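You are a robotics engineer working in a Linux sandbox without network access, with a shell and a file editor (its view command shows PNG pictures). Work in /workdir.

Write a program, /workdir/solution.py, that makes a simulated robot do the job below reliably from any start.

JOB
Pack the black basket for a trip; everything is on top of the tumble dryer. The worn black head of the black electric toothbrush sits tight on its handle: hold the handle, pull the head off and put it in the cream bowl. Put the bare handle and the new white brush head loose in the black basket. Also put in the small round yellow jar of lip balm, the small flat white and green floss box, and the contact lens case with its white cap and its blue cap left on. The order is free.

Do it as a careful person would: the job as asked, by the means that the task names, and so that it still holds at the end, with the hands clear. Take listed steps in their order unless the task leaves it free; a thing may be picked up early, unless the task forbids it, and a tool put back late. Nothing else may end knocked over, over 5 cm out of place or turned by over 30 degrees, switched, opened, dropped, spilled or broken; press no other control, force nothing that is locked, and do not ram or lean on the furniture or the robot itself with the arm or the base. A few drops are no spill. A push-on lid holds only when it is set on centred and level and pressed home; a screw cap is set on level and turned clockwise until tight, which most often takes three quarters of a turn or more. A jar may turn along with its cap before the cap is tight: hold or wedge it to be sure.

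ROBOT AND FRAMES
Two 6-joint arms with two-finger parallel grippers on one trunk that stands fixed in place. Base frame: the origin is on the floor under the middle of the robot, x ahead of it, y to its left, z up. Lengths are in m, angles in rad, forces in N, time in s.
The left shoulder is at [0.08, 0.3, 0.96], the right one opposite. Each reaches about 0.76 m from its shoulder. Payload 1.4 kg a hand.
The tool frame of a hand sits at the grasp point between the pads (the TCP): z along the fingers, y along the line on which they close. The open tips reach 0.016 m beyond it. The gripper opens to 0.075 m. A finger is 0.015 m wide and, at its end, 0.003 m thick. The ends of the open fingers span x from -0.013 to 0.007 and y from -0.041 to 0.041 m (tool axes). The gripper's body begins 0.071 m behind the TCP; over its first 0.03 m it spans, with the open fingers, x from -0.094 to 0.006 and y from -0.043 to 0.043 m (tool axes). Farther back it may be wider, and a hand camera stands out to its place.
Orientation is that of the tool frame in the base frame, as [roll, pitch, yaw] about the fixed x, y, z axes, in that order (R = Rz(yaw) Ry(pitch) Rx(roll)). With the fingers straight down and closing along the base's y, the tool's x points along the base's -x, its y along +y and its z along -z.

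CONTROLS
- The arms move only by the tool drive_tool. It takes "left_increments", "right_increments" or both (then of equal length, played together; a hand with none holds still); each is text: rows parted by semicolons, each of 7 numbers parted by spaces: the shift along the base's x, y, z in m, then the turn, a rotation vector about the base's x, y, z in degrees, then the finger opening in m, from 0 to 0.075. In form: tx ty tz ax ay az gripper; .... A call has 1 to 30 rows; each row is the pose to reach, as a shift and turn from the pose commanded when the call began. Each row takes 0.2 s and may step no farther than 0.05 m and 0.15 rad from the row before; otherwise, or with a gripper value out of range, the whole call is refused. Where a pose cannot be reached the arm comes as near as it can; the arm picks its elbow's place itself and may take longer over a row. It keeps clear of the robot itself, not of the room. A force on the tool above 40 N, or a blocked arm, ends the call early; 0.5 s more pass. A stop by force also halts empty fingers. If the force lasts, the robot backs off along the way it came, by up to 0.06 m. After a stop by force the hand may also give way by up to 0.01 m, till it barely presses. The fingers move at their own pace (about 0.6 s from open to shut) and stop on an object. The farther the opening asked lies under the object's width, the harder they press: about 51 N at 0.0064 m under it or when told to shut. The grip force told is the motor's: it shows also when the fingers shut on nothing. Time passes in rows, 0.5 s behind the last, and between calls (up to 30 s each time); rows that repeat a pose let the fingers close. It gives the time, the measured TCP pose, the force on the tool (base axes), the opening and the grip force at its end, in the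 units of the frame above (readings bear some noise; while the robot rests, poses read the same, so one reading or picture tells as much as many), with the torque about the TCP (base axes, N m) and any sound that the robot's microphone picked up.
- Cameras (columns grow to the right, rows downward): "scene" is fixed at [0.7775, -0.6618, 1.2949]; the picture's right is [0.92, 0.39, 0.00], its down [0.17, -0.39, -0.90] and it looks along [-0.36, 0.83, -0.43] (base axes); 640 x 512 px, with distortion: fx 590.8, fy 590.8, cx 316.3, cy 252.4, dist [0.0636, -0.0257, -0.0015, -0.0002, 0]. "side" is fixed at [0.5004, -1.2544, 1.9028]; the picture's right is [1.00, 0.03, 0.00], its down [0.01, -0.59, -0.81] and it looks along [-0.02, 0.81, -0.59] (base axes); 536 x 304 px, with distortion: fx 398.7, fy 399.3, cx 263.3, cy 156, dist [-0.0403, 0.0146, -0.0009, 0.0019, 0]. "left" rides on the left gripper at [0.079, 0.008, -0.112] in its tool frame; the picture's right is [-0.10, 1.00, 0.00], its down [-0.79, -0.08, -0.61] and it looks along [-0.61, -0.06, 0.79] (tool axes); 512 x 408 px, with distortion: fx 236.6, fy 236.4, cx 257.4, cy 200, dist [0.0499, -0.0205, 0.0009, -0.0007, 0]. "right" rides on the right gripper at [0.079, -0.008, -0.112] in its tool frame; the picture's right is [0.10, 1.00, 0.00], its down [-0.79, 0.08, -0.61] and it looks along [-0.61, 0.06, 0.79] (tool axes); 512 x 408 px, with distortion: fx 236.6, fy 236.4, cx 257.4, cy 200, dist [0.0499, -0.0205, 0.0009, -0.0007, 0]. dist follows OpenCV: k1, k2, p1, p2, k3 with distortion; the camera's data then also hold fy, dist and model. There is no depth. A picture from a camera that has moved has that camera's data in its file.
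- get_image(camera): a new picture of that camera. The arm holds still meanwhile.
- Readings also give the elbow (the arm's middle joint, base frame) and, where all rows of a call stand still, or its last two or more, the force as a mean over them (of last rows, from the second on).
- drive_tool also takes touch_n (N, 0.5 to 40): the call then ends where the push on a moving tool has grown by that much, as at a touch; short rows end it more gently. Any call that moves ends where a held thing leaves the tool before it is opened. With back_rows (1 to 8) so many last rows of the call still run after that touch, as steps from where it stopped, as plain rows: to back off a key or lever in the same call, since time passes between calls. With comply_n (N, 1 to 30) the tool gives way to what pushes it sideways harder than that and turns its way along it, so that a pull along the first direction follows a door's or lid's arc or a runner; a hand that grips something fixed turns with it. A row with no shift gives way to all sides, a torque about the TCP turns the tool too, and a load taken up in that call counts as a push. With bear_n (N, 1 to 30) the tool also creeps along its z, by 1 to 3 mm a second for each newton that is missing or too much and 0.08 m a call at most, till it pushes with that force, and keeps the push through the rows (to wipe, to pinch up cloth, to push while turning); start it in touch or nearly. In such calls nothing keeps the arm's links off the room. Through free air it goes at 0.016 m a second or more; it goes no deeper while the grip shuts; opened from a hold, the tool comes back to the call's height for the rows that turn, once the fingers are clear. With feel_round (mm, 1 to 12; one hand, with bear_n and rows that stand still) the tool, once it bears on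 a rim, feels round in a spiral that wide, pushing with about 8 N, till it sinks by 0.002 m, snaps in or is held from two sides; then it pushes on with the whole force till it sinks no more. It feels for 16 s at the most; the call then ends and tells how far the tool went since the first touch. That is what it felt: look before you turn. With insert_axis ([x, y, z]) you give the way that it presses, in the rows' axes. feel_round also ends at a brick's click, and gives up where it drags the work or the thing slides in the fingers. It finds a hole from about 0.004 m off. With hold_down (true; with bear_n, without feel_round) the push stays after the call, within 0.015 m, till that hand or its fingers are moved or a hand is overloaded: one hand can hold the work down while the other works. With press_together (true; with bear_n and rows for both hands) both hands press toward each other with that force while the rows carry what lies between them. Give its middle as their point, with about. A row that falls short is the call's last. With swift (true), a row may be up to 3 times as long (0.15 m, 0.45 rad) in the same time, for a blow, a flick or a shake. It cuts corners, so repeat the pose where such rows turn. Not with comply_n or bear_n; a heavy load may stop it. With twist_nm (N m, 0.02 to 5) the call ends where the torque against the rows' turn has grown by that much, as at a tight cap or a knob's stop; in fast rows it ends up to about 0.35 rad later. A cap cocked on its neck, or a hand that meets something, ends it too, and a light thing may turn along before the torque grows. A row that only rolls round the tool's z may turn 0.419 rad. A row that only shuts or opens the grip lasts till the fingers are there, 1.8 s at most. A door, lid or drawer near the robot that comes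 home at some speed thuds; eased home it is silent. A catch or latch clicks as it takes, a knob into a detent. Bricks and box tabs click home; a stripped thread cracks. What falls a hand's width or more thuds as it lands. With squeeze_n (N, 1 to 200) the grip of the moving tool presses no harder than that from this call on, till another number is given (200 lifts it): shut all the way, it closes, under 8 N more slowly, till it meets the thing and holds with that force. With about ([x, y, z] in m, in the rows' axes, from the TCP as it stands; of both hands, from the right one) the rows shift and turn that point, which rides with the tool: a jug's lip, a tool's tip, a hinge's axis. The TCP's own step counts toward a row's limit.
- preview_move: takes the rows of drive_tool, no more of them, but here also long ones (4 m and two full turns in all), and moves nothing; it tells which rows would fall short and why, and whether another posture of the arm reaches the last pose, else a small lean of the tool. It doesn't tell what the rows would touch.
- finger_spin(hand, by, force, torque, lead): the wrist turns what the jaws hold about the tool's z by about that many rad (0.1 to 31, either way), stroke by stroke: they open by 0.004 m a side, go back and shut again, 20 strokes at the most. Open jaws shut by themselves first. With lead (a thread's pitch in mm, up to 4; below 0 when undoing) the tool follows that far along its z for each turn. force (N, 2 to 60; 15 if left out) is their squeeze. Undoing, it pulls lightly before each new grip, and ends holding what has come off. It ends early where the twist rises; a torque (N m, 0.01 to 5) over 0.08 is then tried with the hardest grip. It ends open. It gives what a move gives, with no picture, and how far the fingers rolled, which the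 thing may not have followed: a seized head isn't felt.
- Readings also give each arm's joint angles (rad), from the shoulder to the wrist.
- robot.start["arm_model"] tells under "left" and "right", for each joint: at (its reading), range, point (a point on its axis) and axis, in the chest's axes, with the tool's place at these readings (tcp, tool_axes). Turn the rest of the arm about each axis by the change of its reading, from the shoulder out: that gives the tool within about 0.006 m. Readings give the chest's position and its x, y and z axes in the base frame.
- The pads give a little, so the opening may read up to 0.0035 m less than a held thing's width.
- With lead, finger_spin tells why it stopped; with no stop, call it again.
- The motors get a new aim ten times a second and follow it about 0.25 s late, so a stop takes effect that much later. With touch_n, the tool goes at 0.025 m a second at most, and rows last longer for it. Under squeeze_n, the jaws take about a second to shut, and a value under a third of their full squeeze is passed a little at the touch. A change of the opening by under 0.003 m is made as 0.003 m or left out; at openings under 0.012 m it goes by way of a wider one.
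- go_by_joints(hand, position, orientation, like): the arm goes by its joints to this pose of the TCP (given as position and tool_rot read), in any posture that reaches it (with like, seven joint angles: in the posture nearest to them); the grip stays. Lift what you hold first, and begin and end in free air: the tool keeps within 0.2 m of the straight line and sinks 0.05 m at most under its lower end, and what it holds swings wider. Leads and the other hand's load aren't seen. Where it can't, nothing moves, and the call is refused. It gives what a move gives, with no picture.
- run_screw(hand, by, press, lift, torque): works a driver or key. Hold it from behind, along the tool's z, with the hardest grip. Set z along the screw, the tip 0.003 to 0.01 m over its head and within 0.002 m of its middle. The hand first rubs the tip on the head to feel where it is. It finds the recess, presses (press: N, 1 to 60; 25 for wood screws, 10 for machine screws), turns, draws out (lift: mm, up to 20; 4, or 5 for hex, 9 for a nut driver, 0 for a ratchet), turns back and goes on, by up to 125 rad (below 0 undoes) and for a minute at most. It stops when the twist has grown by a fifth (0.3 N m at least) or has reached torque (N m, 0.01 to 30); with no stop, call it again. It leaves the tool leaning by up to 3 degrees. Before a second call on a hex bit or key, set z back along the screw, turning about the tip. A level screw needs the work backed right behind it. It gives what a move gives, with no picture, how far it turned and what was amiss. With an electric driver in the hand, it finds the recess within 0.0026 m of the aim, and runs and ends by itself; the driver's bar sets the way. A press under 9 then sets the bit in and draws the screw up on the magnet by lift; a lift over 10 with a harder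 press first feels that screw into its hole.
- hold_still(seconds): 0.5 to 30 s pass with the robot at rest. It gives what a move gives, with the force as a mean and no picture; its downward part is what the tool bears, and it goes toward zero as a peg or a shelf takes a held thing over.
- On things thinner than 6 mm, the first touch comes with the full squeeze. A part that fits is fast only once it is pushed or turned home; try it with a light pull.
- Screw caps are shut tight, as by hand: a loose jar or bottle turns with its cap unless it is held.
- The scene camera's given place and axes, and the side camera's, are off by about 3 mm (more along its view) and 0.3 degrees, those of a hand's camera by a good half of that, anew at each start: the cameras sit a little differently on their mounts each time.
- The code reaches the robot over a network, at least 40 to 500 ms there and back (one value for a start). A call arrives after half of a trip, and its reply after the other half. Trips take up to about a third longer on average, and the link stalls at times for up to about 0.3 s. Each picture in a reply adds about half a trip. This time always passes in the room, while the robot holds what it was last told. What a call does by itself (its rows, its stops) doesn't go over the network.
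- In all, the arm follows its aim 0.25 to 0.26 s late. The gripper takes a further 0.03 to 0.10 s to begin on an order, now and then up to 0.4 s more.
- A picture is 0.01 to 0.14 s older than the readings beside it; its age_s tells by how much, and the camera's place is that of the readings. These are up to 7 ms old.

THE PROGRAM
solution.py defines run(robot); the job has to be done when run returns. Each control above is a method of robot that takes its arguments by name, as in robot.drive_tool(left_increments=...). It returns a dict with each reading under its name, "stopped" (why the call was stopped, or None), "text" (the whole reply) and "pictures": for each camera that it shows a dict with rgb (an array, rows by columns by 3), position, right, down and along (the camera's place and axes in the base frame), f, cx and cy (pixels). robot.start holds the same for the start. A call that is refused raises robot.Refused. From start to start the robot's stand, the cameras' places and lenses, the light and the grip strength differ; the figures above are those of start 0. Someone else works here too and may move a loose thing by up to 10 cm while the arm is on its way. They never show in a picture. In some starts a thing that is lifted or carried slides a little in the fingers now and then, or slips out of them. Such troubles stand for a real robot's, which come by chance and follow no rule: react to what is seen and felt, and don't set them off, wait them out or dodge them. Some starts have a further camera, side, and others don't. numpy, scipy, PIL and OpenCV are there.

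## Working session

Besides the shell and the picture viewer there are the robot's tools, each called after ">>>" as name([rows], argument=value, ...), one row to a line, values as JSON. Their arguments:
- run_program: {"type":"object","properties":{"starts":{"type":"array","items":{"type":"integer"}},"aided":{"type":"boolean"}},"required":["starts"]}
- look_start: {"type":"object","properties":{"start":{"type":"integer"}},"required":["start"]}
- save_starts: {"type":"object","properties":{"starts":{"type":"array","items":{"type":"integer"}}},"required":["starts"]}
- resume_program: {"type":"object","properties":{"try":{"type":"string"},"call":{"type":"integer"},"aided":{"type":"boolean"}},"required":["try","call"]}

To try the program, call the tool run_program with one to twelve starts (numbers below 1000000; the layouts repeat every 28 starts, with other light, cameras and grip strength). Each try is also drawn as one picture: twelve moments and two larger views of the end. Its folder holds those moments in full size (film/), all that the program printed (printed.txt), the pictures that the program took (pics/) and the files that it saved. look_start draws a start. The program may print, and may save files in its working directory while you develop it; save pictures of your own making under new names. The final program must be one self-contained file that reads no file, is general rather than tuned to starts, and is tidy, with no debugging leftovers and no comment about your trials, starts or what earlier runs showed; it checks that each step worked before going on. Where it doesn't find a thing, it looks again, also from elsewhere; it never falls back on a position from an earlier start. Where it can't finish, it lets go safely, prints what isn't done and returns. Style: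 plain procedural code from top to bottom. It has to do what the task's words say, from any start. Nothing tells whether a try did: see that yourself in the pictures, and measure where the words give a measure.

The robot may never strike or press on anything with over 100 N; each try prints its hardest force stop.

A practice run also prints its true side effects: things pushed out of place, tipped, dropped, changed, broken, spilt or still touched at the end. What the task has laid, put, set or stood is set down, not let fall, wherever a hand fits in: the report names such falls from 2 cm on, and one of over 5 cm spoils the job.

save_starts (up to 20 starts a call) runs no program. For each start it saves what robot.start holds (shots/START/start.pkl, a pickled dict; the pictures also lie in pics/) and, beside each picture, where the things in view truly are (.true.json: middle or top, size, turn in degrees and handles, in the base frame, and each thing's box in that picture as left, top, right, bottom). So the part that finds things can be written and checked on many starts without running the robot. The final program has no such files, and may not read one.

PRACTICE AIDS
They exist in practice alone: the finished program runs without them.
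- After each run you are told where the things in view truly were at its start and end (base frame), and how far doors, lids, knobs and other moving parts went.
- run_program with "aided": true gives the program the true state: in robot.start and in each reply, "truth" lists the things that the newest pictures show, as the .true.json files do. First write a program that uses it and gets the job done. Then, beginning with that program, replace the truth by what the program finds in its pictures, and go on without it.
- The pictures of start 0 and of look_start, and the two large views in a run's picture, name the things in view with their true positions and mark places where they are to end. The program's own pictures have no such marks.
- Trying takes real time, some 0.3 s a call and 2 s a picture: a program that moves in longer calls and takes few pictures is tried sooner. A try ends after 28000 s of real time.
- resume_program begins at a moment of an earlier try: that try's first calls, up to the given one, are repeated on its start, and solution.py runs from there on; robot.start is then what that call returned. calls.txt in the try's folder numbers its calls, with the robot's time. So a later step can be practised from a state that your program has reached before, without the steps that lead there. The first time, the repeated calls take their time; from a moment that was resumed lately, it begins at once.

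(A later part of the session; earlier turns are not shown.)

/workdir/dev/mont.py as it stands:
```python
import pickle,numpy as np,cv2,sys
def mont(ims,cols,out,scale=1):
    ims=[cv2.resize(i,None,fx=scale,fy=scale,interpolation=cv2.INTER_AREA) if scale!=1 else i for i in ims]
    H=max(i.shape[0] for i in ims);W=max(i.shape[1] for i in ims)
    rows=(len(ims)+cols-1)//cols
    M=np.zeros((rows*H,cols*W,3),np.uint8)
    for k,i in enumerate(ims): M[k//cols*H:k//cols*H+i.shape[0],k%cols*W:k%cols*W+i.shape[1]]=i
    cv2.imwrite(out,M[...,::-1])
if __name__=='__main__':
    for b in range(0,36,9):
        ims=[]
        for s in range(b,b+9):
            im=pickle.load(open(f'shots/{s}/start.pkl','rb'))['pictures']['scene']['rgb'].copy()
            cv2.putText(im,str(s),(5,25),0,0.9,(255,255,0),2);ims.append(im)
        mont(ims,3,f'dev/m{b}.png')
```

>>> run_program(starts=[82,83,84,85,86,87,88,89,90,91], aided=false)

```text
start 82: the program ran to its end; ended at 318 s after 198 calls; force stops 0; side effects: none; picture: runs/030_start82/film.png
truly, at the start (base frame, m): electric toothbrush middle [0.506, 0.17, 0.866], turned -90.0 degrees; black brush basket top [0.48, 0.03, 0.853], turned 0.0 degrees; lip balm jar middle [0.54, -0.08, 0.863], turned -90.0 degrees; sealed floss box middle [0.47, 0.27, 0.858], turned -90.0 degrees; contact lens case middle [0.45, -0.09, 0.856], turned 0.0 degrees; new brush head middle [0.519, -0.181, 0.856], turned 0.0 degrees; tumble dryer water tank middle [0.378, 0.258, 0.768], slid to 0.0 (shut 0.0, open 0.2); worn brush head middle [0.389, 0.17, 0.865], turned -90.0 degrees; tumble dryer start button middle [0.304, -0.185, 0.76], slid to -0.0 (shut 0.0, open 0.002); washing machine start button middle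 [0.324, 0.445, 0.76], slid to -0.0 (shut 0.0, open 0.002); lather bowl middle [0.6, 0.27, 0.873], turned -90.0 degrees; white lens case cap middle [0.434, -0.09, 0.86], turned 0.0 degrees; blue lens case cap middle [0.466, -0.09, 0.86], turned 0.0 degrees; tumble dryer program dial middle [0.296, 0.075, 0.776], turned to 0.0 degrees (shut 0.0, open 315.0); black brush basket middle [0.48, 0.03, 0.895], turned 0.0 degrees; blue hand towel middle [0.581, 0.535, 0.858], its own corners [[0.428, 0.434, 0.855], [0.728, 0.434, 0.854], [0.729, 0.442, 0.863], [0.431, 0.443, 0.864]], 58% lying open
truly, at the end (base frame, m): electric toothbrush middle [0.489, 0.02, 0.884], turned 79.0 degrees; black brush basket top [0.48, 0.028, 0.853], turned 1.0 degrees; lip balm jar middle [0.524, 0.049, 0.867], turned -83.0 degrees; sealed floss box middle [0.445, 0.018, 0.862], turned -179.0 degrees; tumble dryer water tank middle [0.378, 0.258, 0.768], slid to 0.0 (shut 0.0, open 0.2); tumble dryer start button middle [0.304, -0.185, 0.76], slid to -0.0 (shut 0.0, open 0.002); lather bowl middle [0.6, 0.27, 0.873], turned -90.0 degrees; worn brush head middle [0.616, 0.272, 0.882], turned -157.0 degrees; blue hand towel middle [0.581, 0.535, 0.858], its own corners [[0.428, 0.434, 0.855], [0.728, 0.434, 0.854], [0.729, 0.442, 0.863], [0.431, 0.443, 0.864]], 58% lying open; tumble dryer power button middle [0.304, -0.08, 0.76], slid to -0.0 (shut 0.0, open 0.002); tumble dryer program dial middle [0.296, 0.075, 0.776], turned to 0.0 degrees (shut 0.0, open 315.0); blue lens case cap middle [0.49, 0.048, 0.865], turned 95.0 degrees; black brush basket middle [0.48, 0.028, 0.895], turned 1.0 degrees; washing machine program dial middle [0.316, 0.705, 0.776], turned to 0.0 degrees (shut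 0.0, open 315.0); white lens case cap middle [0.493, 0.016, 0.864], turned 95.0 degrees; tooth mug middle [0.7, -0.15, 0.898], turned -90.0 degrees
truly, parts that move: tumble dryer water tank slides from 0 (shut) to 200 (open) mm: 0 at the start, 0 to 0 on the way, 0 at the end; tumble dryer start button slides from 0 (shut) to 2 (open) mm: -0 at the start, -0 to -0 on the way, -0 at the end; washing machine start button slides from 0 (shut) to 2 (open) mm: -0 at the start, -0 to -0 on the way, -0 at the end; tumble dryer program dial turns from 0 (shut) to 315 (open) degrees: 0 at the start, 0 to 0 on the way, 0 at the end; tumble dryer power button slides from 0 (shut) to 2 (open) mm: -0 at the start, -0 to -0 on the way, -0 at the end; washing machine program dial turns from 0 (shut) to 315 (open) degrees: 0 at the start, 0 to 0 on the way, 0 at the end; tumble dryer door turns from 0 (shut) to 130 (open) degrees: 0 at the start, 0 to 0 on the way, 0 at the end; toothbrush power button slides from 0 (shut) to 3 (open) mm: -0 at the start, -0 to -0 on the way, -0 at the end

start 83: the program ran to its end; ended at 330 s after 200 calls; force stops 0; side effects: none; picture: runs/030_start83/film.png
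truly, at the start (base frame, m): electric toothbrush middle [0.506, 0.22, 0.866], turned -90.0 degrees; black brush basket top [0.48, 0.08, 0.853], turned 0.0 degrees; lip balm jar middle [0.54, -0.03, 0.863], turned -90.0 degrees; sealed floss box middle [0.47, 0.32, 0.858], turned -90.0 degrees; contact lens case middle [0.45, -0.04, 0.856], turned 0.0 degrees; new brush head middle [0.519, -0.131, 0.856], turned 0.0 degrees; worn brush head middle [0.389, 0.22, 0.865], turned -90.0 degrees; tumble dryer water tank middle [0.378, 0.308, 0.768], slid to 0.0 (shut 0.0, open 0.2); lather bowl middle [0.6, 0.32, 0.873], turned -90.0 degrees; tumble dryer start button middle [0.304, -0.135, 0.76], slid to -0.0 (shut 0.0, open 0.002); tumble dryer program dial middle [0.296, 0.125, 0.776], turned to 0.0 degrees (shut 0.0, open 315.0); black brush basket middle [0.48, 0.08, 0.895], turned 0.0 degrees; white lens case cap middle [0.434, -0.04, 0.86], turned 0.0 degrees; blue lens case cap middle [0.466, -0.04, 0.86], turned 0.0 degrees; tumble dryer power button middle [0.304, -0.03, 0.76], slid to -0.0 (shut 0.0, open 0.002); blue hand towel middle [0.581, 0.585, 0.858], its own corners [[0.428, 0.484, 0.855], [0.728, 0.484, 0.854], [0.729, 0.492, 0.863], [0.431, 0.493, 0.864]], 58% lying open
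truly, at the end (base frame, m): electric toothbrush middle [0.483, 0.069, 0.884], turned -99.0 degrees; black brush basket top [0.48, 0.081, 0.853], turned 0.0 degrees; lip balm jar middle [0.525, 0.095, 0.867], turned -98.0 degrees; sealed floss box middle [0.447, 0.075, 0.862], turned -180.0 degrees; new brush head middle [0.445, 0.113, 0.87], turned -97.0 degrees; tumble dryer water tank middle [0.378, 0.308, 0.768], slid to 0.0 (shut 0.0, open 0.2); worn brush head middle [0.597, 0.324, 0.882], turned -7.0 degrees; lather bowl middle [0.6, 0.32, 0.873], turned -90.0 degrees; blue lens case cap middle [0.486, 0.103, 0.864], turned 90.0 degrees; tumble dryer program dial middle [0.296, 0.125, 0.776], turned to 0.0 degrees (shut 0.0, open 315.0); black brush basket middle [0.48, 0.081, 0.895], turned 0.0 degrees; tumble dryer start button middle [0.304, -0.135, 0.76], slid to -0.0 (shut 0.0, open 0.002); toothbrush power button middle [0.515, 0.077, 0.89], slid to -0.0 (shut 0.0, open 0.003); blue hand towel middle [0.581, 0.585, 0.858], its own corners [[0.428, 0.484, 0.855], [0.728, 0.484, 0.854], [0.729, 0.492, 0.863], [0.431, 0.493, 0.864]], 58% lying open; tumble dryer power button middle [0.304, -0.03, 0.76], slid to -0.0 (shut 0.0, open 0.002)
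truly, parts that move: tumble dryer water tank slides from 0 (shut) to 200 (open) mm: 0 at the start, 0 to 0 on the way, 0 at the end; tumble dryer start button slides from 0 (shut) to 2 (open) mm: -0 at the start, -0 to -0 on the way, -0 at the end; tumble dryer program dial turns from 0 (shut) to 315 (open) degrees: 0 at the start, 0 to 0 on the way, 0 at the end; tumble dryer power button slides from 0 (shut) to 2 (open) mm: -0 at the start, -0 to -0 on the way, -0 at the end; tumble dryer door turns from 0 (shut) to 130 (open) degrees: 0 at the start, 0 to 0 on the way, 0 at the end; toothbrush power button slides from 0 (shut) to 3 (open) mm: -0 at the start, -0 to -0 on the way, -0 at the end

start 84: the program ran to its end; ended at 301 s after 196 calls; force stops 0; side effects: none; picture: runs/030_start84/film.png
truly, at the start (base frame, m): electric toothbrush middle [0.556, 0.12, 0.866], turned -90.0 degrees; black brush basket top [0.53, -0.02, 0.853], turned 0.0 degrees; lip balm jar middle [0.59, -0.13, 0.863], turned -90.0 degrees; sealed floss box middle [0.52, 0.22, 0.858], turned -90.0 degrees; contact lens case middle [0.5, -0.14, 0.856], turned 0.0 degrees; new brush head middle [0.569, -0.231, 0.856], turned 0.0 degrees; tumble dryer start button middle [0.354, -0.235, 0.76], slid to -0.0 (shut 0.0, open 0.002); tumble dryer water tank middle [0.428, 0.208, 0.768], slid to 0.0 (shut 0.0, open 0.2); washing machine start button middle [0.374, 0.395, 0.76], slid to -0.0 (shut 0.0, open 0.002); worn brush head middle [0.439, 0.12, 0.865], turned -90.0 degrees; white lens case cap middle [0.484, -0.14, 0.86], turned 0.0 degrees; blue lens case cap middle [0.516, -0.14, 0.86], turned 0.0 degrees; tumble dryer power button middle [0.354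, -0.13, 0.76], slid to -0.0 (shut 0.0, open 0.002); washing machine power button middle [0.374, 0.5, 0.76], slid to -0.0 (shut 0.0, open 0.002); lather bowl middle [0.65, 0.22, 0.873], turned -90.0 degrees; blue hand towel middle [0.631, 0.485, 0.858], its own corners [[0.478, 0.384, 0.855], [0.778, 0.384, 0.854], [0.779, 0.392, 0.863], [0.481, 0.393, 0.864]], 58% lying open
truly, at the end (base frame, m): electric toothbrush middle [0.529, -0.026, 0.895], turned 108.0 degrees; black brush basket top [0.53, -0.02, 0.853], turned 0.0 degrees; lip balm jar middle [0.569, -0.011, 0.867], turned -69.0 degrees; sealed floss box middle [0.505, -0.032, 0.862], turned -176.0 degrees; new brush head middle [0.486, -0.014, 0.874], turned 69.0 degrees; tumble dryer start button middle [0.354, -0.235, 0.76], slid to -0.0 (shut 0.0, open 0.002); tumble dryer water tank middle [0.428, 0.208, 0.768], slid to 0.0 (shut 0.0, open 0.2); tumble dryer power button middle [0.354, -0.13, 0.76], slid to -0.0 (shut 0.0, open 0.002); blue hand towel middle [0.631, 0.485, 0.858], its own corners [[0.478, 0.384, 0.855], [0.778, 0.384, 0.854], [0.779, 0.392, 0.863], [0.481, 0.393, 0.864]], 58% lying open; lather bowl middle [0.65, 0.22, 0.873], turned -90.0 degrees; worn brush head middle [0.664, 0.215, 0.882], turned 150.0 degrees; white lens case cap middle [0.54, -0.036, 0.869], turned 94.0 degrees; black brush basket middle [0.53, -0.02, 0.895], turned 0.0 degrees; tumble dryer program dial middle [0.346, 0.025, 0.776], turned to 0.0 degrees (shut 0.0, open 315.0); blue lens case cap middle [0.538, -0.004, 0.869], turned 94.0 degrees
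truly, parts that move: tumble dryer start button slides from 0 (shut) to 2 (open) mm: -0 at the start, -0 to -0 on the way, -0 at the end; tumble dryer water tank slides from 0 (shut) to 200 (open) mm: 0 at the start, 0 to 0 on the way, 0 at the end; washing machine start button slides from 0 (shut) to 2 (open) mm: -0 at the start, -0 to -0 on the way, -0 at the end; tumble dryer power button slides from 0 (shut) to 2 (open) mm: -0 at the start, -0 to -0 on the way, -0 at the end; washing machine power button slides from 0 (shut) to 2 (open) mm: -0 at the start, -0 to -0 on the way, -0 at the end; tumble dryer program dial turns from 0 (shut) to 315 (open) degrees: 0 at the start, 0 to 0 on the way, 0 at the end; washing machine program dial turns from 0 (shut) to 315 (open) degrees: 0 at the start, 0 to 0 on the way, 0 at the end; tumble dryer door turns from 0 (shut) to 130 (open) degrees: 0 at the start, 0 to 0 on the way, 0 at the end

start 85: the program ran to its end; ended at 316 s after 196 calls; force stops 0; side effects: none; picture: runs/030_start85/film.png
truly, at the start (base frame, m): electric toothbrush middle [0.506, 0.22, 0.866], turned -90.0 degrees; black brush basket top [0.48, 0.08, 0.853], turned 0.0 degrees; lip balm jar middle [0.54, -0.03, 0.863], turned -90.0 degrees; sealed floss box middle [0.47, 0.32, 0.858], turned -90.0 degrees; contact lens case middle [0.45, -0.04, 0.856], turned 0.0 degrees; new brush head middle [0.519, -0.131, 0.856], turned 0.0 degrees; worn brush head middle [0.389, 0.22, 0.865], turned -90.0 degrees; tumble dryer water tank middle [0.378, 0.308, 0.768], slid to 0.0 (shut 0.0, open 0.2); lather bowl middle [0.6, 0.32, 0.873], turned -90.0 degrees; tumble dryer program dial middle [0.296, 0.125, 0.776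], turned to 0.0 degrees (shut 0.0, open 315.0); black brush basket middle [0.48, 0.08, 0.895], turned 0.0 degrees; washing machine start button middle [0.324, 0.495, 0.76], slid to -0.0 (shut 0.0, open 0.002); white lens case cap middle [0.434, -0.04, 0.86], turned 0.0 degrees; blue lens case cap middle [0.466, -0.04, 0.86], turned 0.0 degrees; blue hand towel middle [0.581, 0.585, 0.858], its own corners [[0.428, 0.484, 0.855], [0.728, 0.484, 0.854], [0.729, 0.492, 0.863], [0.431, 0.493, 0.864]], 58% lying open; tooth mug middle [0.7, -0.1, 0.898], turned -90.0 degrees
truly, at the end (base frame, m): electric toothbrush middle [0.486, 0.082, 0.884], turned -112.0 degrees; lip balm jar middle [0.534, 0.101, 0.867], turned -83.0 degrees; sealed floss box middle [0.45, 0.069, 0.862], turned -178.0 degrees; new brush head middle [0.455, 0.106, 0.869], turned 4.0 degrees; lather bowl middle [0.6, 0.32, 0.873], turned -90.0 degrees; worn brush head middle [0.616, 0.321, 0.882], turned -173.0 degrees; tumble dryer start button middle [0.304, -0.135, 0.76], slid to -0.0 (shut 0.0, open 0.002); blue lens case cap middle [0.495, 0.105, 0.864], turned 90.0 degrees; black brush basket middle [0.48, 0.081, 0.895], turned 0.0 degrees; white lens case cap middle [0.495, 0.073, 0.864], turned 90.0 degrees; blue hand towel middle [0.581, 0.585, 0.858], its own corners [[0.428, 0.484, 0.855], [0.728, 0.484, 0.854], [0.729, 0.492, 0.863], [0.431, 0.493, 0.864]], 58% lying open
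truly, parts that move: tumble dryer water tank slides from 0 (shut) to 200 (open) mm: 0 at the start, 0 to 0 on the way, 0 at the end; tumble dryer program dial turns from 0 (shut) to 315 (open) degrees: 0 at the start, 0 to 0 on the way, 0 at the end; washing machine start button slides from 0 (shut) to 2 (open) mm: -0 at the start, -0 to -0 on the way, -0 at the end; tumble dryer power button slides from 0 (shut) to 2 (open) mm: -0 at the start, -0 to -0 on the way, -0 at the end; toothbrush power button slides from 0 (shut) to 3 (open) mm: -0 at the start, -0 to -0 on the way, -0 at the end; tumble dryer start button slides from 0 (shut) to 2 (open) mm: -0 at the start, -0 to -0 on the way, -0 at the end

start 86: the program ran to its end; ended at 330 s after 196 calls; force stops 0; side effects: none; picture: runs/030_start86/film.png
truly, at the start (base frame, m): electric toothbrush middle [0.506, 0.17, 0.866], turned -90.0 degrees; lip balm jar middle [0.54, -0.08, 0.863], turned -90.0 degrees; sealed floss box middle [0.47, 0.27, 0.858], turned -90.0 degrees; contact lens case middle [0.45, -0.09, 0.856], turned 0.0 degrees; new brush head middle [0.519, -0.181, 0.856], turned 0.0 degrees; tumble dryer water tank middle [0.378, 0.258, 0.768], slid to 0.0 (shut 0.0, open 0.2); worn brush head middle [0.389, 0.17, 0.865], turned -90.0 degrees; tumble dryer start button middle [0.304, -0.185, 0.76], slid to -0.0 (shut 0.0, open 0.002); washing machine start button middle [0.324, 0.445, 0.76], slid to -0.0 (shut 0.0, open 0.002); lather bowl middle [0.6, 0.27, 0.873], turned -90.0 degrees; white lens case cap middle [0.434, -0.09, 0.86], turned 0.0 degrees; blue lens case cap middle [0.466, -0.09, 0.86], turned 0.0 degrees; tumble dryer program dial middle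 [0.296, 0.075, 0.776], turned to 0.0 degrees (shut 0.0, open 315.0); black brush basket middle [0.48, 0.03, 0.895], turned 0.0 degrees; blue hand towel middle [0.581, 0.535, 0.858], its own corners [[0.428, 0.434, 0.855], [0.728, 0.434, 0.854], [0.729, 0.442, 0.863], [0.431, 0.443, 0.864]], 58% lying open; tooth mug middle [0.7, -0.15, 0.898], turned -90.0 degrees
truly, at the end (base frame, m): electric toothbrush middle [0.486, 0.027, 0.884], turned 77.0 degrees; black brush basket top [0.48, 0.029, 0.853], turned 0.0 degrees; lip balm jar middle [0.534, 0.05, 0.867], turned -83.0 degrees; sealed floss box middle [0.441, 0.023, 0.862], turned -179.0 degrees; new brush head middle [0.456, 0.063, 0.869], turned -95.0 degrees; tumble dryer water tank middle [0.378, 0.258, 0.768], slid to 0.0 (shut 0.0, open 0.2); tumble dryer start button middle [0.304, -0.185, 0.76], slid to -0.0 (shut 0.0, open 0.002); lather bowl middle [0.6, 0.27, 0.873], turned -90.0 degrees; worn brush head middle [0.608, 0.278, 0.882], turned 158.0 degrees; blue hand towel middle [0.581, 0.535, 0.858], its own corners [[0.428, 0.434, 0.855], [0.728, 0.434, 0.854], [0.729, 0.442, 0.863], [0.431, 0.443, 0.864]], 58% lying open; tumble dryer program dial middle [0.296, 0.075, 0.776], turned to 0.0 degrees (shut 0.0, open 315.0); tumble dryer power button middle [0.304, -0.08, 0.76], slid to -0.0 (shut 0.0, open 0.002); blue lens case cap middle [0.49, 0.042, 0.864], turned 89.0 degrees; black brush basket middle [0.48, 0.029, 0.895], turned 0.0 degrees; white lens case cap middle [0.489, 0.01, 0.864], turned 89.0 degrees; washing machine program dial middle [0.316, 0.705, 0.776], turned to 0.0 degrees (shut 0.0, open 315.0)
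truly, parts that move: tumble dryer water tank slides from 0 (shut) to 200 (open) mm: 0 at the start, 0 to 0 on the way, 0 at the end; tumble dryer start button slides from 0 (shut) to 2 (open) mm: -0 at the start, -0 to -0 on the way, -0 at the end; washing machine start button slides from 0 (shut) to 2 (open) mm: -0 at the start, -0 to -0 on the way, -0 at the end; tumble dryer program dial turns from 0 (shut) to 315 (open) degrees: 0 at the start, 0 to 0 on the way, 0 at the end; washing machine program dial turns from 0 (shut) to 315 (open) degrees: 0 at the start, 0 to 0 on the way, 0 at the end; toothbrush power button slides from 0 (shut) to 3 (open) mm: -0 at the start, -0 to -0 on the way, -0 at the end; tumble dryer door turns from 0 (shut) to 130 (open) degrees: 0 at the start, 0 to 0 on the way, 0 at the end; tumble dryer power button slides from 0 (shut) to 2 (open) mm: -0 at the start, -0 to -0 on the way, -0 at the end

start 87: the program ran to its end; ended at 345 s after 199 calls; force stops 0; side effects: none; picture: runs/030_start87/film.png
truly, at the start (base frame, m): electric toothbrush middle [0.556, 0.12, 0.866], turned -90.0 degrees; black brush basket top [0.53, -0.02, 0.853], turned 0.0 degrees; lip balm jar middle [0.59, -0.13, 0.863], turned -90.0 degrees; sealed floss box middle [0.52, 0.22, 0.858], turned -90.0 degrees; contact lens case middle [0.5, -0.14, 0.856], turned 0.0 degrees; new brush head middle [0.569, -0.231, 0.856], turned 0.0 degrees; tumble dryer start button middle [0.354, -0.235, 0.76], slid to -0.0 (shut 0.0, open 0.002); tumble dryer water tank middle [0.428, 0.208, 0.768], slid to 0.0 (shut 0.0, open 0.2); washing machine start button middle [0.374, 0.395, 0.76], slid to -0.0 (shut 0.0, open 0.002);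 worn brush head middle [0.439, 0.12, 0.865], turned -90.0 degrees; white lens case cap middle [0.484, -0.14, 0.86], turned 0.0 degrees; blue lens case cap middle [0.516, -0.14, 0.86], turned 0.0 degrees; tumble dryer power button middle [0.354, -0.13, 0.76], slid to -0.0 (shut 0.0, open 0.002); washing machine power button middle [0.374, 0.5, 0.76], slid to -0.0 (shut 0.0, open 0.002); lather bowl middle [0.65, 0.22, 0.873], turned -90.0 degrees; tumble dryer program dial middle [0.346, 0.025, 0.776], turned to 0.0 degrees (shut 0.0, open 315.0)
truly, at the end (base frame, m): electric toothbrush middle [0.535, -0.033, 0.889], turned -64.0 degrees; black brush basket top [0.529, -0.021, 0.853], turned 1.0 degrees; lip balm jar middle [0.566, -0.007, 0.867], turned -70.0 degrees; sealed floss box middle [0.508, -0.034, 0.862], turned -179.0 degrees; new brush head middle [0.503, 0.008, 0.86], turned 1.0 degrees; tumble dryer start button middle [0.354, -0.235, 0.76], slid to -0.0 (shut 0.0, open 0.002); tumble dryer power button middle [0.354, -0.13, 0.76], slid to -0.0 (shut 0.0, open 0.002); blue hand towel middle [0.631, 0.485, 0.858], its own corners [[0.478, 0.384, 0.855], [0.778, 0.384, 0.854], [0.779, 0.392, 0.863], [0.481, 0.393, 0.864]], 58% lying open; worn brush head middle [0.649, 0.221, 0.881], turned -100.0 degrees; lather bowl middle [0.651, 0.218, 0.873], turned -89.0 degrees; tumble dryer program dial middle [0.346, 0.025, 0.776], turned to 0.0 degrees (shut 0.0, open 315.0); black brush basket middle [0.529, -0.021, 0.895], turned 1.0 degrees
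truly, parts that move: tumble dryer start button slides from 0 (shut) to 2 (open) mm: -0 at the start, -0 to -0 on the way, -0 at the end; tumble dryer water tank slides from 0 (shut) to 200 (open) mm: 0 at the start, 0 to 0 on the way, 0 at the end; washing machine start button slides from 0 (shut) to 2 (open) mm: -0 at the start, -0 to -0 on the way, -0 at the end; tumble dryer power button slides from 0 (shut) to 2 (open) mm: -0 at the start, -0 to -0 on the way, -0 at the end; washing machine power button slides from 0 (shut) to 2 (open) mm: -0 at the start, -0 to -0 on the way, -0 at the end; tumble dryer program dial turns from 0 (shut) to 315 (open) degrees: 0 at the start, 0 to 0 on the way, 0 at the end; tumble dryer door turns from 0 (shut) to 130 (open) degrees: 0 at the start, 0 to 0 on the way, 0 at the end; toothbrush power button slides from 0 (shut) to 3 (open) mm: -0 at the start, -0 to -0 on the way, -0 at the end

start 88: the program ran to its end; ended at 358 s after 201 calls; force stops 0; side effects: none; picture: runs/030_start88/film.png
truly, at the start (base frame, m): electric toothbrush middle [0.506, 0.22, 0.866], turned -90.0 degrees; black brush basket top [0.48, 0.08, 0.853], turned 0.0 degrees; lip balm jar middle [0.54, -0.03, 0.863], turned -90.0 degrees; sealed floss box middle [0.47, 0.32, 0.858], turned -90.0 degrees; contact lens case middle [0.45, -0.04, 0.856], turned 0.0 degrees; new brush head middle [0.519, -0.131, 0.856], turned 0.0 degrees; worn brush head middle [0.389, 0.22, 0.865], turned -90.0 degrees; tumble dryer water tank middle [0.378, 0.308, 0.768], slid to 0.0 (shut 0.0, open 0.2); lather bowl middle [0.6, 0.32, 0.873], turned -90.0 degrees; tumble dryer program dial middle [0.296, 0.125, 0.776], turned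 to 0.0 degrees (shut 0.0, open 315.0); tumble dryer start button middle [0.304, -0.135, 0.76], slid to -0.0 (shut 0.0, open 0.002); black brush basket middle [0.48, 0.08, 0.895], turned 0.0 degrees; washing machine start button middle [0.324, 0.495, 0.76], slid to -0.0 (shut 0.0, open 0.002); white lens case cap middle [0.434, -0.04, 0.86], turned 0.0 degrees; blue lens case cap middle [0.466, -0.04, 0.86], turned 0.0 degrees; tumble dryer power button middle [0.304, -0.03, 0.76], slid to -0.0 (shut 0.0, open 0.002)
truly, at the end (base frame, m): electric toothbrush middle [0.476, 0.086, 0.89], turned -115.0 degrees; lip balm jar middle [0.526, 0.095, 0.867], turned -88.0 degrees; sealed floss box middle [0.445, 0.078, 0.862], turned -177.0 degrees; new brush head middle [0.448, 0.1, 0.879], turned 114.0 degrees; tumble dryer water tank middle [0.378, 0.308, 0.768], slid to 0.0 (shut 0.0, open 0.2); worn brush head middle [0.597, 0.313, 0.881], turned 92.0 degrees; lather bowl middle [0.6, 0.32, 0.873], turned -90.0 degrees; tumble dryer start button middle [0.304, -0.135, 0.76], slid to -0.0 (shut 0.0, open 0.002); tumble dryer program dial middle [0.296, 0.125, 0.776], turned to 0.0 degrees (shut 0.0, open 315.0); blue lens case cap middle [0.494, 0.104, 0.864], turned 89.0 degrees; black brush basket middle [0.48, 0.08, 0.895], turned 0.0 degrees; white lens case cap middle [0.494, 0.072, 0.864], turned 89.0 degrees; blue hand towel middle [0.581, 0.585, 0.858], its own corners [[0.428, 0.484, 0.855], [0.728, 0.484, 0.854], [0.729, 0.492, 0.863], [0.431, 0.493, 0.864]], 58% lying open; tumble dryer power button middle [0.304, -0.03, 0.76], slid to -0.0 (shut 0.0, open 0.002)
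truly, parts that move: tumble dryer water tank slides from 0 (shut) to 200 (open) mm: 0 at the start, 0 to 0 on the way, 0 at the end; tumble dryer program dial turns from 0 (shut) to 315 (open) degrees: 0 at the start, 0 to 0 on the way, 0 at the end; tumble dryer start button slides from 0 (shut) to 2 (open) mm: -0 at the start, -0 to -0 on the way, -0 at the end; washing machine start button slides from 0 (shut) to 2 (open) mm: -0 at the start, -0 to -0 on the way, -0 at the end; tumble dryer power button slides from 0 (shut) to 2 (open) mm: -0 at the start, -0 to -0 on the way, -0 at the end; washing machine program dial turns from 0 (shut) to 315 (open) degrees: 0 at the start, 0 to 0 on the way, 0 at the end; toothbrush power button slides from 0 (shut) to 3 (open) mm: -0 at the start, -0 to -0 on the way, -0 at the end

start 89: the program ran to its end; ended at 350 s after 196 calls; force stops 0; side effects: none; picture: runs/030_start89/film.png
truly, at the start (base frame, m): electric toothbrush middle [0.506, 0.17, 0.866], turned -90.0 degrees; lip balm jar middle [0.54, -0.08, 0.863], turned -90.0 degrees; sealed floss box middle [0.47, 0.27, 0.858], turned -90.0 degrees; contact lens case middle [0.45, -0.09, 0.856], turned 0.0 degrees; new brush head middle [0.519, -0.181, 0.856], turned 0.0 degrees; tumble dryer water tank middle [0.378, 0.258, 0.768], slid to 0.0 (shut 0.0, open 0.2); worn brush head middle [0.389, 0.17, 0.865], turned -90.0 degrees; lather bowl middle [0.6, 0.27, 0.873], turned -90.0 degrees; washing machine start button middle [0.324, 0.445, 0.76], slid to -0.0 (shut 0.0, open 0.002); white lens case cap middle [0.434, -0.09, 0.86], turned 0.0 degrees; blue lens case cap middle [0.466, -0.09, 0.86], turned 0.0 degrees; tumble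 dryer program dial middle [0.296, 0.075, 0.776], turned to 0.0 degrees (shut 0.0, open 315.0); black brush basket middle [0.48, 0.03, 0.895], turned 0.0 degrees; blue hand towel middle [0.581, 0.535, 0.858], its own corners [[0.428, 0.434, 0.855], [0.728, 0.434, 0.854], [0.729, 0.442, 0.863], [0.431, 0.443, 0.864]], 58% lying open; tooth mug middle [0.7, -0.15, 0.898], turned -90.0 degrees
truly, at the end (base frame, m): electric toothbrush middle [0.482, 0.04, 0.895], turned 77.0 degrees; black brush basket top [0.478, 0.034, 0.853], turned 0.0 degrees; lip balm jar middle [0.531, 0.042, 0.867], turned -83.0 degrees; sealed floss box middle [0.442, 0.023, 0.862], turned -178.0 degrees; tumble dryer water tank middle [0.378, 0.258, 0.768], slid to 0.0 (shut 0.0, open 0.2); tumble dryer start button middle [0.304, -0.185, 0.76], slid to -0.0 (shut 0.0, open 0.002); lather bowl middle [0.6, 0.27, 0.873], turned -90.0 degrees; worn brush head middle [0.609, 0.273, 0.881], turned -175.0 degrees; blue hand towel middle [0.581, 0.535, 0.858], its own corners [[0.428, 0.434, 0.855], [0.728, 0.434, 0.854], [0.729, 0.442, 0.863], [0.431, 0.443, 0.864]], 58% lying open; tumble dryer program dial middle [0.296, 0.075, 0.776], turned to 0.0 degrees (shut 0.0, open 315.0); tumble dryer power button middle [0.304, -0.08, 0.76], slid to -0.0 (shut 0.0, open 0.002); blue lens case cap middle [0.492, 0.053, 0.864], turned 88.0 degrees; black brush basket middle [0.478, 0.034, 0.895], turned 0.0 degrees; white lens case cap middle [0.491, 0.021, 0.864], turned 88.0 degrees; tooth mug middle [0.7, -0.15, 0.898], turned -90.0 degrees
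truly, parts that move: tumble dryer water tank slides from 0 (shut) to 200 (open) mm: 0 at the start, 0 to 0 on the way, 0 at the end; washing machine start button slides from 0 (shut) to 2 (open) mm: -0 at the start, -0 to -0 on the way, -0 at the end; tumble dryer program dial turns from 0 (shut) to 315 (open) degrees: 0 at the start, 0 to 0 on the way, 0 at the end; washing machine program dial turns from 0 (shut) to 315 (open) degrees: 0 at the start, 0 to 0 on the way, 0 at the end; tumble dryer door turns from 0 (shut) to 130 (open) degrees: 0 at the start, 0 to 0 on the way, 0 at the end; toothbrush power button slides from 0 (shut) to 3 (open) mm: -0 at the start, -0 to -0 on the way, -0 at the end; tumble dryer start button slides from 0 (shut) to 2 (open) mm: -0 at the start, -0 to -0 on the way, -0 at the end; tumble dryer power button slides from 0 (shut) to 2 (open) mm: -0 at the start, -0 to -0 on the way, -0 at the end

start 90: the program ran to its end; ended at 344 s after 211 calls; force stops 0; side effects: none; picture: runs/030_start90/film.png
truly, at the start (base frame, m): electric toothbrush middle [0.556, 0.12, 0.866], turned -90.0 degrees; black brush basket top [0.53, -0.02, 0.853], turned 0.0 degrees; lip balm jar middle [0.59, -0.13, 0.863], turned -90.0 degrees; sealed floss box middle [0.52, 0.22, 0.858], turned -90.0 degrees; contact lens case middle [0.5, -0.14, 0.856], turned 0.0 degrees; new brush head middle [0.569, -0.231, 0.856], turned 0.0 degrees; tumble dryer start button middle [0.354, -0.235, 0.76], slid to -0.0 (shut 0.0, open 0.002); tumble dryer water tank middle [0.428, 0.208, 0.768], slid to 0.0 (shut 0.0, open 0.2); washing machine start button middle [0.374, 0.395, 0.76], slid to -0.0 (shut 0.0, open 0.002);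 worn brush head middle [0.439, 0.12, 0.865], turned -90.0 degrees; white lens case cap middle [0.484, -0.14, 0.86], turned 0.0 degrees; blue lens case cap middle [0.516, -0.14, 0.86], turned 0.0 degrees; tumble dryer power button middle [0.354, -0.13, 0.76], slid to -0.0 (shut 0.0, open 0.002); washing machine power button middle [0.374, 0.5, 0.76], slid to -0.0 (shut 0.0, open 0.002); lather bowl middle [0.65, 0.22, 0.873], turned -90.0 degrees; tumble dryer program dial middle [0.346, 0.025, 0.776], turned to 0.0 degrees (shut 0.0, open 315.0)
truly, at the end (base frame, m): electric toothbrush middle [0.534, -0.036, 0.884], turned -99.0 degrees; black brush basket top [0.53, -0.021, 0.853], turned 0.0 degrees; lip balm jar middle [0.576, -0.007, 0.867], turned -54.0 degrees; sealed floss box middle [0.503, -0.028, 0.862], turned -178.0 degrees; new brush head middle [0.506, 0.001, 0.871], turned -78.0 degrees; tumble dryer start button middle [0.354, -0.235, 0.76], slid to -0.0 (shut 0.0, open 0.002); tumble dryer water tank middle [0.428, 0.208, 0.768], slid to 0.0 (shut 0.0, open 0.2); tumble dryer power button middle [0.354, -0.13, 0.76], slid to -0.0 (shut 0.0, open 0.002); blue hand towel middle [0.631, 0.485, 0.858], its own corners [[0.478, 0.384, 0.855], [0.778, 0.384, 0.854], [0.779, 0.392, 0.863], [0.481, 0.393, 0.864]], 58% lying open; worn brush head middle [0.652, 0.213, 0.884], turned 124.0 degrees; lather bowl middle [0.65, 0.22, 0.873], turned -90.0 degrees; washing machine program dial middle [0.366, 0.655, 0.776], turned to 0.0 degrees (shut 0.0, open 315.0); tumble dryer program dial middle [0.346, 0.025, 0.776], turned to 0.0 degrees (shut 0.0, open 315.0); black brush basket middle [0.53, -0.021, 0.895], turned 0.0 degrees; white lens case cap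 middle [0.541, -0.034, 0.864], turned 92.0 degrees; blue lens case cap middle [0.539, -0.002, 0.864], turned 92.0 degrees
truly, parts that move: tumble dryer start button slides from 0 (shut) to 2 (open) mm: -0 at the start, -0 to -0 on the way, -0 at the end; tumble dryer water tank slides from 0 (shut) to 200 (open) mm: 0 at the start, 0 to 0 on the way, 0 at the end; washing machine start button slides from 0 (shut) to 2 (open) mm: -0 at the start, -0 to -0 on the way, -0 at the end; tumble dryer power button slides from 0 (shut) to 2 (open) mm: -0 at the start, -0 to -0 on the way, -0 at the end; washing machine power button slides from 0 (shut) to 2 (open) mm: -0 at the start, -0 to -0 on the way, -0 at the end; tumble dryer program dial turns from 0 (shut) to 315 (open) degrees: 0 at the start, 0 to 0 on the way, 0 at the end; washing machine program dial turns from 0 (shut) to 315 (open) degrees: 0 at the start, 0 to 0 on the way, 0 at the end; tumble dryer door turns from 0 (shut) to 130 (open) degrees: 0 at the start, 0 to 0 on the way, 0 at the end

start 91: the program ran to its end; ended at 378 s after 198 calls; force stops 0; side effects: none; picture: runs/030_start91/film.png
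truly, at the start (base frame, m): electric toothbrush middle [0.506, 0.22, 0.866], turned -90.0 degrees; black brush basket top [0.48, 0.08, 0.853], turned 0.0 degrees; lip balm jar middle [0.54, -0.03, 0.863], turned -90.0 degrees; sealed floss box middle [0.47, 0.32, 0.858], turned -90.0 degrees; contact lens case middle [0.45, -0.04, 0.856], turned 0.0 degrees; new brush head middle [0.519, -0.131, 0.856], turned 0.0 degrees; worn brush head middle [0.389, 0.22, 0.865], turned -90.0 degrees; tumble dryer water tank middle [0.378, 0.308, 0.768], slid to 0.0 (shut 0.0, open 0.2); lather bowl middle [0.6, 0.32, 0.873], turned -90.0 degrees; tumble dryer start button middle [0.304, -0.135, 0.76], slid to -0.0 (shut 0.0, open 0.002); tumble dryer program dial middle [0.296, 0.125, 0.776], turned to 0.0 degrees (shut 0.0, open 315.0); black brush basket middle [0.48, 0.08, 0.895], turned 0.0 degrees; white lens case cap middle [0.434, -0.04, 0.86], turned 0.0 degrees; blue lens case cap middle [0.466, -0.04, 0.86], turned 0.0 degrees; blue hand towel middle [0.581, 0.585, 0.858], its own corners [[0.428, 0.484, 0.855], [0.728, 0.484, 0.854], [0.729, 0.492, 0.863], [0.431, 0.493, 0.864]], 58% lying open; tooth mug middle [0.7, -0.1, 0.898], turned -90.0 degrees
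truly, at the end (base frame, m): electric toothbrush middle [0.48, 0.069, 0.884], turned -100.0 degrees; black brush basket top [0.48, 0.079, 0.853], turned 0.0 degrees; lip balm jar middle [0.529, 0.095, 0.867], turned -77.0 degrees; sealed floss box middle [0.445, 0.077, 0.862], turned -178.0 degrees; new brush head middle [0.446, 0.112, 0.87], turned -81.0 degrees; tumble dryer water tank middle [0.378, 0.308, 0.768], slid to 0.0 (shut 0.0, open 0.2); lather bowl middle [0.6, 0.32, 0.873], turned -90.0 degrees; worn brush head middle [0.606, 0.309, 0.882], turned 79.0 degrees; tumble dryer program dial middle [0.296, 0.125, 0.776], turned to 0.0 degrees (shut 0.0, open 315.0); tumble dryer start button middle [0.304, -0.135, 0.76], slid to -0.0 (shut 0.0, open 0.002); blue lens case cap middle [0.493, 0.1, 0.864], turned 83.0 degrees; black brush basket middle [0.48, 0.079, 0.895], turned 0.0 degrees; white lens case cap middle [0.489, 0.068, 0.864], turned 83.0 degrees; blue hand towel middle [0.581, 0.585, 0.858], its own corners [[0.428, 0.484, 0.855], [0.728, 0.484, 0.854], [0.729, 0.492, 0.863], [0.431, 0.493, 0.864]], 58% lying open; tumble dryer power button middle [0.304, -0.03, 0.76], slid to -0.0 (shut 0.0, open 0.002)
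truly, parts that move: tumble dryer water tank slides from 0 (shut) to 200 (open) mm: 0 at the start, 0 to 0 on the way, 0 at the end; tumble dryer start button slides from 0 (shut) to 2 (open) mm: -0 at the start, -0 to -0 on the way, -0 at the end; tumble dryer program dial turns from 0 (shut) to 315 (open) degrees: 0 at the start, 0 to 0 on the way, 0 at the end; tumble dryer power button slides from 0 (shut) to 2 (open) mm: -0 at the start, -0 to -0 on the way, -0 at the end; tumble dryer door turns from 0 (shut) to 130 (open) degrees: 0 at the start, 0 to 0 on the way, 0 at the end; washing machine program dial turns from 0 (shut) to 315 (open) degrees: 0 at the start, 0 to 0 on the way, 0 at the end; toothbrush power button slides from 0 (shut) to 3 (open) mm: -0 at the start, -0 to -0 on the way, -0 at the end
```

```bash
cd /workdir; for s in 82 83 84 85 86 87 88 89 90 91; do echo "$s: $(cat runs/030_start$s/printed.txt | head -3) | $(ls runs/030_start$s/pics/*.png | wc -l) pics | $(grep -c -i 'thud' runs/030_start$s/calls.txt)"; done; ls runs/030_start82 runs/030_start82/film; ls runs/030_start82/pics | grep png | tail -n 12; cat dev/pp.py; tail -n 3 runs/030_start82/calls.txt | cut -c1-200
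```

```text
82:  | 28 pics | 0
83:  | 30 pics | 0
84:  | 28 pics | 0
85:  | 28 pics | 0
86:  | 28 pics | 0
87:  | 28 pics | 0
88:  | 30 pics | 0
89:  | 28 pics | 0
90:  | 31 pics | 0
91:  | 28 pics | 0
runs/030_start82:
calls.txt
film
film.png
pics
printed.txt
solution.py

runs/030_start82/film:
00_0s.png
01_19s.png
02_48s.png
03_66s.png
04_82s.png
05_102s.png
06_128s.png
07_152s.png
08_185s.png
09_222s.png
10_276s.png
11_318s.png
101_right.png
109_right.png
127_left.png
162_left.png
178_left.png
206_right.png
220_left.png
222_left.png
224_left.png
228_right.png
230_right.png
232_right.png
import sys,glob,cv2,numpy as np
from mont import mont
run,k=sys.argv[1],float(sys.argv[2])
ims=[]
for n in sys.argv[3:]:
    f=sorted(glob.glob(f'/workdir/runs/{run}*/pics/{n}*.png'))[0]
    im=cv2.imread(f)[...,::-1];im=cv2.resize((255*(im/255.)**0.55).astype(np.uint8),None,fx=k,fy=k,interpolation=cv2.INTER_CUBIC)
    cv2.putText(im,f.split('/')[-1][:-4],(4,16),0,.5,(255,255,0),1);ims.append(im)
mont(ims,3,'/workdir/dev/v.png')
196 314.6 s drive_tool
197 314.7 s get_image
198 317.8 s drive_tool
```

View /workdir/runs/030_start82/film.png

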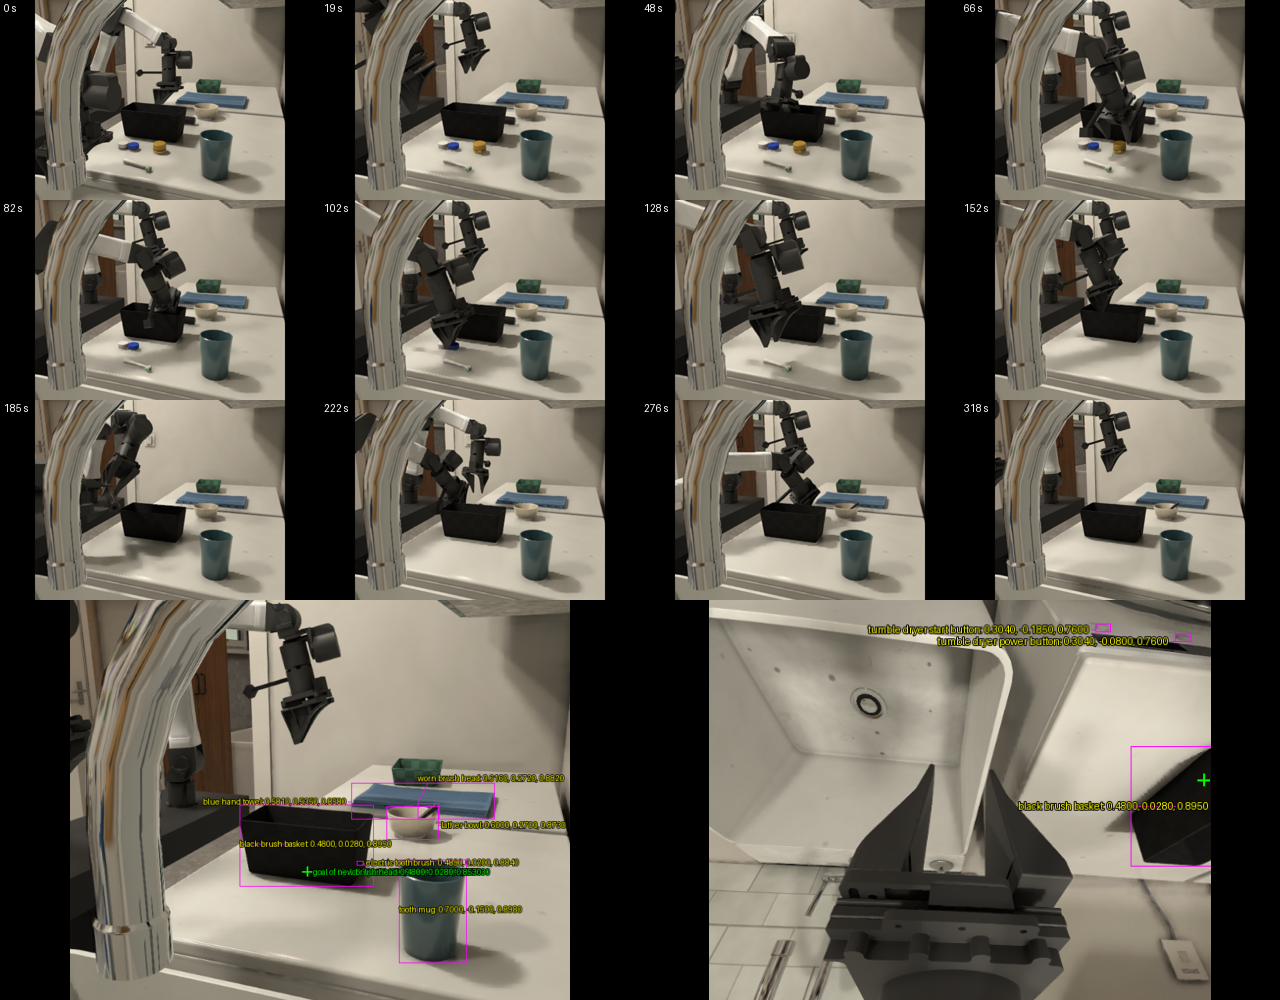

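```bash
cd /workdir/dev; cat > fin.py <<'E'
import sys,glob,cv2,numpy as np
from mont import mont
ims=[]
for run in sys.argv[1:]:
    fs=sorted(glob.glob(f'/workdir/runs/{run}/pics/*.png'))
    for f in (fs[-7],fs[-5],fs[-2]):
        im=cv2.imread(f)[...,::-1];im=(255*(im/255.)**0.5).astype(np.uint8).copy()
        cv2.putText(im,run+' '+f.split('/')[-1][:-4],(4,16),0,.5,(255,255,0),1);ims.append(im)
mont(ims,3,'/workdir/dev/v.png')
E
python fin.py 030_start82 030_start87 030_start89
```

```text
(no output)
```

View /workdir/dev/v.png

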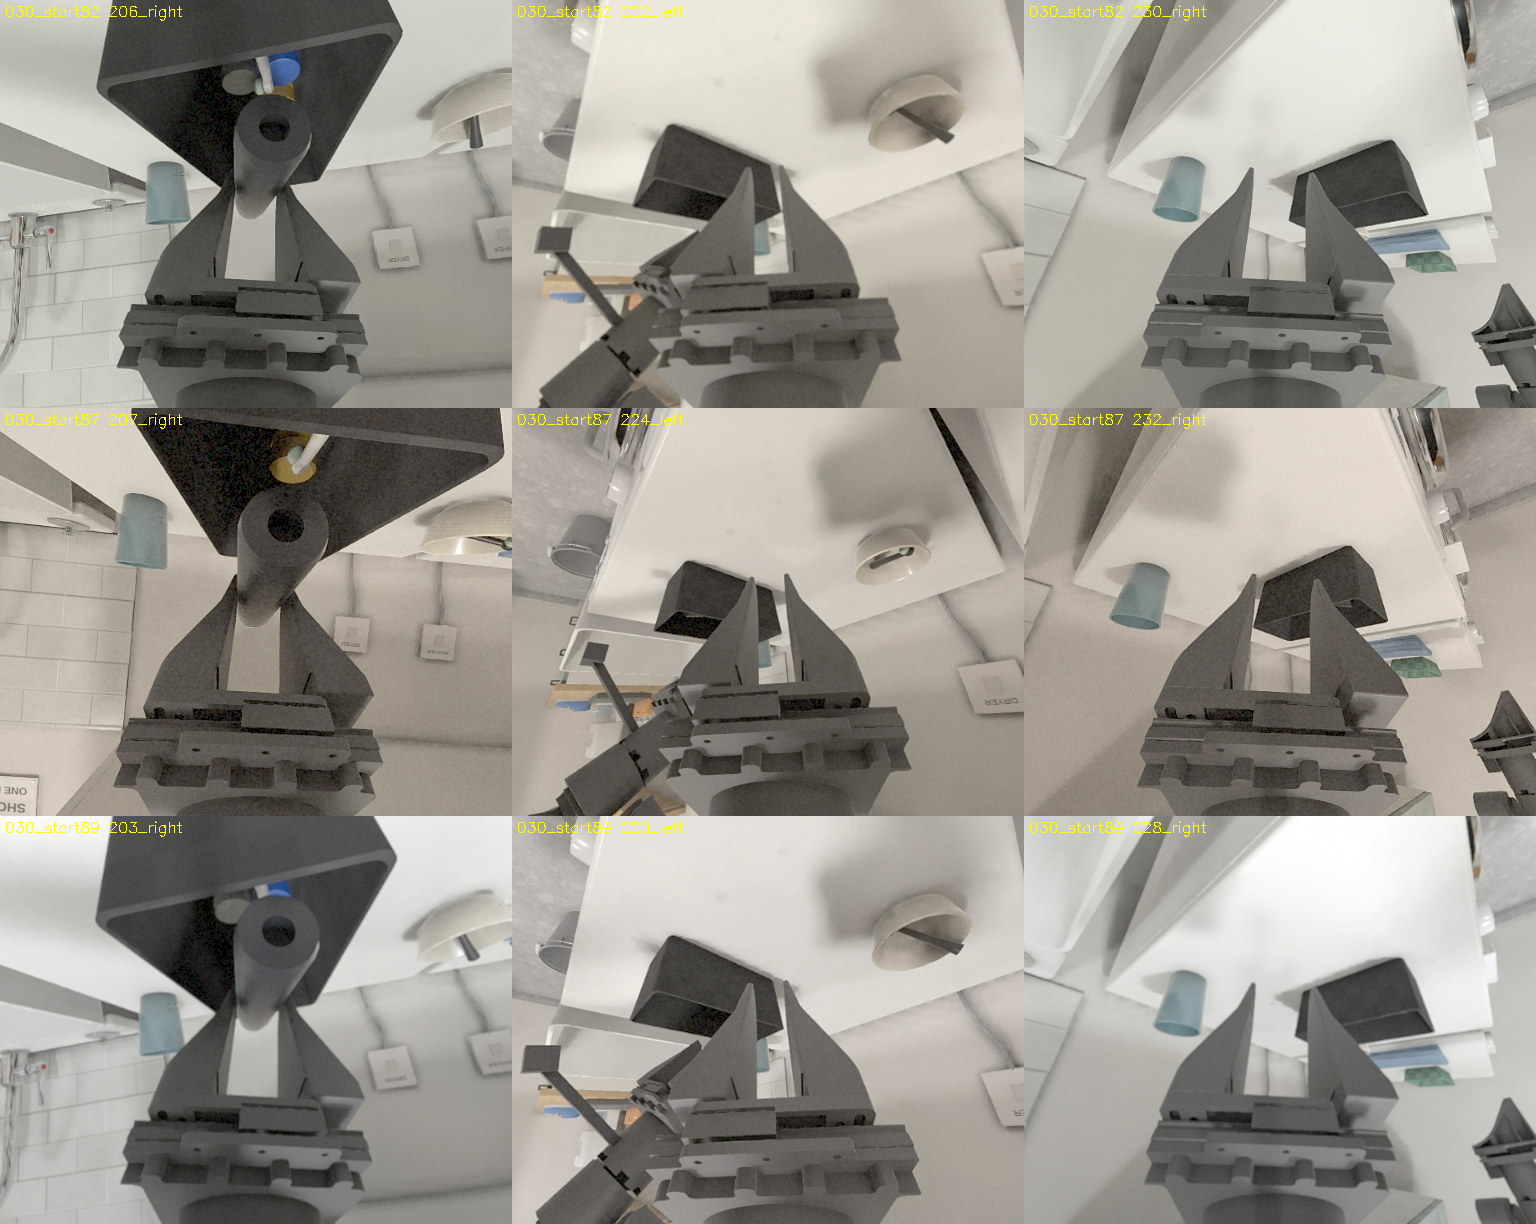

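```bash
cd /workdir/dev; ls ../runs/030_start87/pics/*.png | xargs -n1 basename | tr '\n' ' '; cat > fin2.py <<'E'
import sys,glob,cv2,numpy as np
from mont import mont
ims=[]
run=sys.argv[1]
fs=sorted(glob.glob(f'/workdir/runs/{run}/pics/*.png'))
for i in sys.argv[2:]:
    f=fs[int(i)]
    im=cv2.imread(f)[...,::-1];im=(255*(im/255.)**0.5).astype(np.uint8).copy()
    cv2.putText(im,run+' '+f.split('/')[-1][:-4],(4,16),0,.5,(255,255,0),1);ims.append(im)
mont(ims,3,'/workdir/dev/v.png')
E
python fin2.py 030_start87 -15 -14 -13 -12 -11 -10
```

```text
000_left.png 000_right.png 000_scene.png 000_side.png 003_left.png 006_left.png 008_left.png 012_right.png 015_right.png 017_right.png 021_left.png 031_left.png 049_right.png 059_right.png 076_right.png 085_right.png 102_right.png 110_right.png 128_left.png 162_left.png 178_left.png 207_right.png 222_left.png 224_left.png 226_left.png 229_right.png 232_right.png 234_right.png 
```

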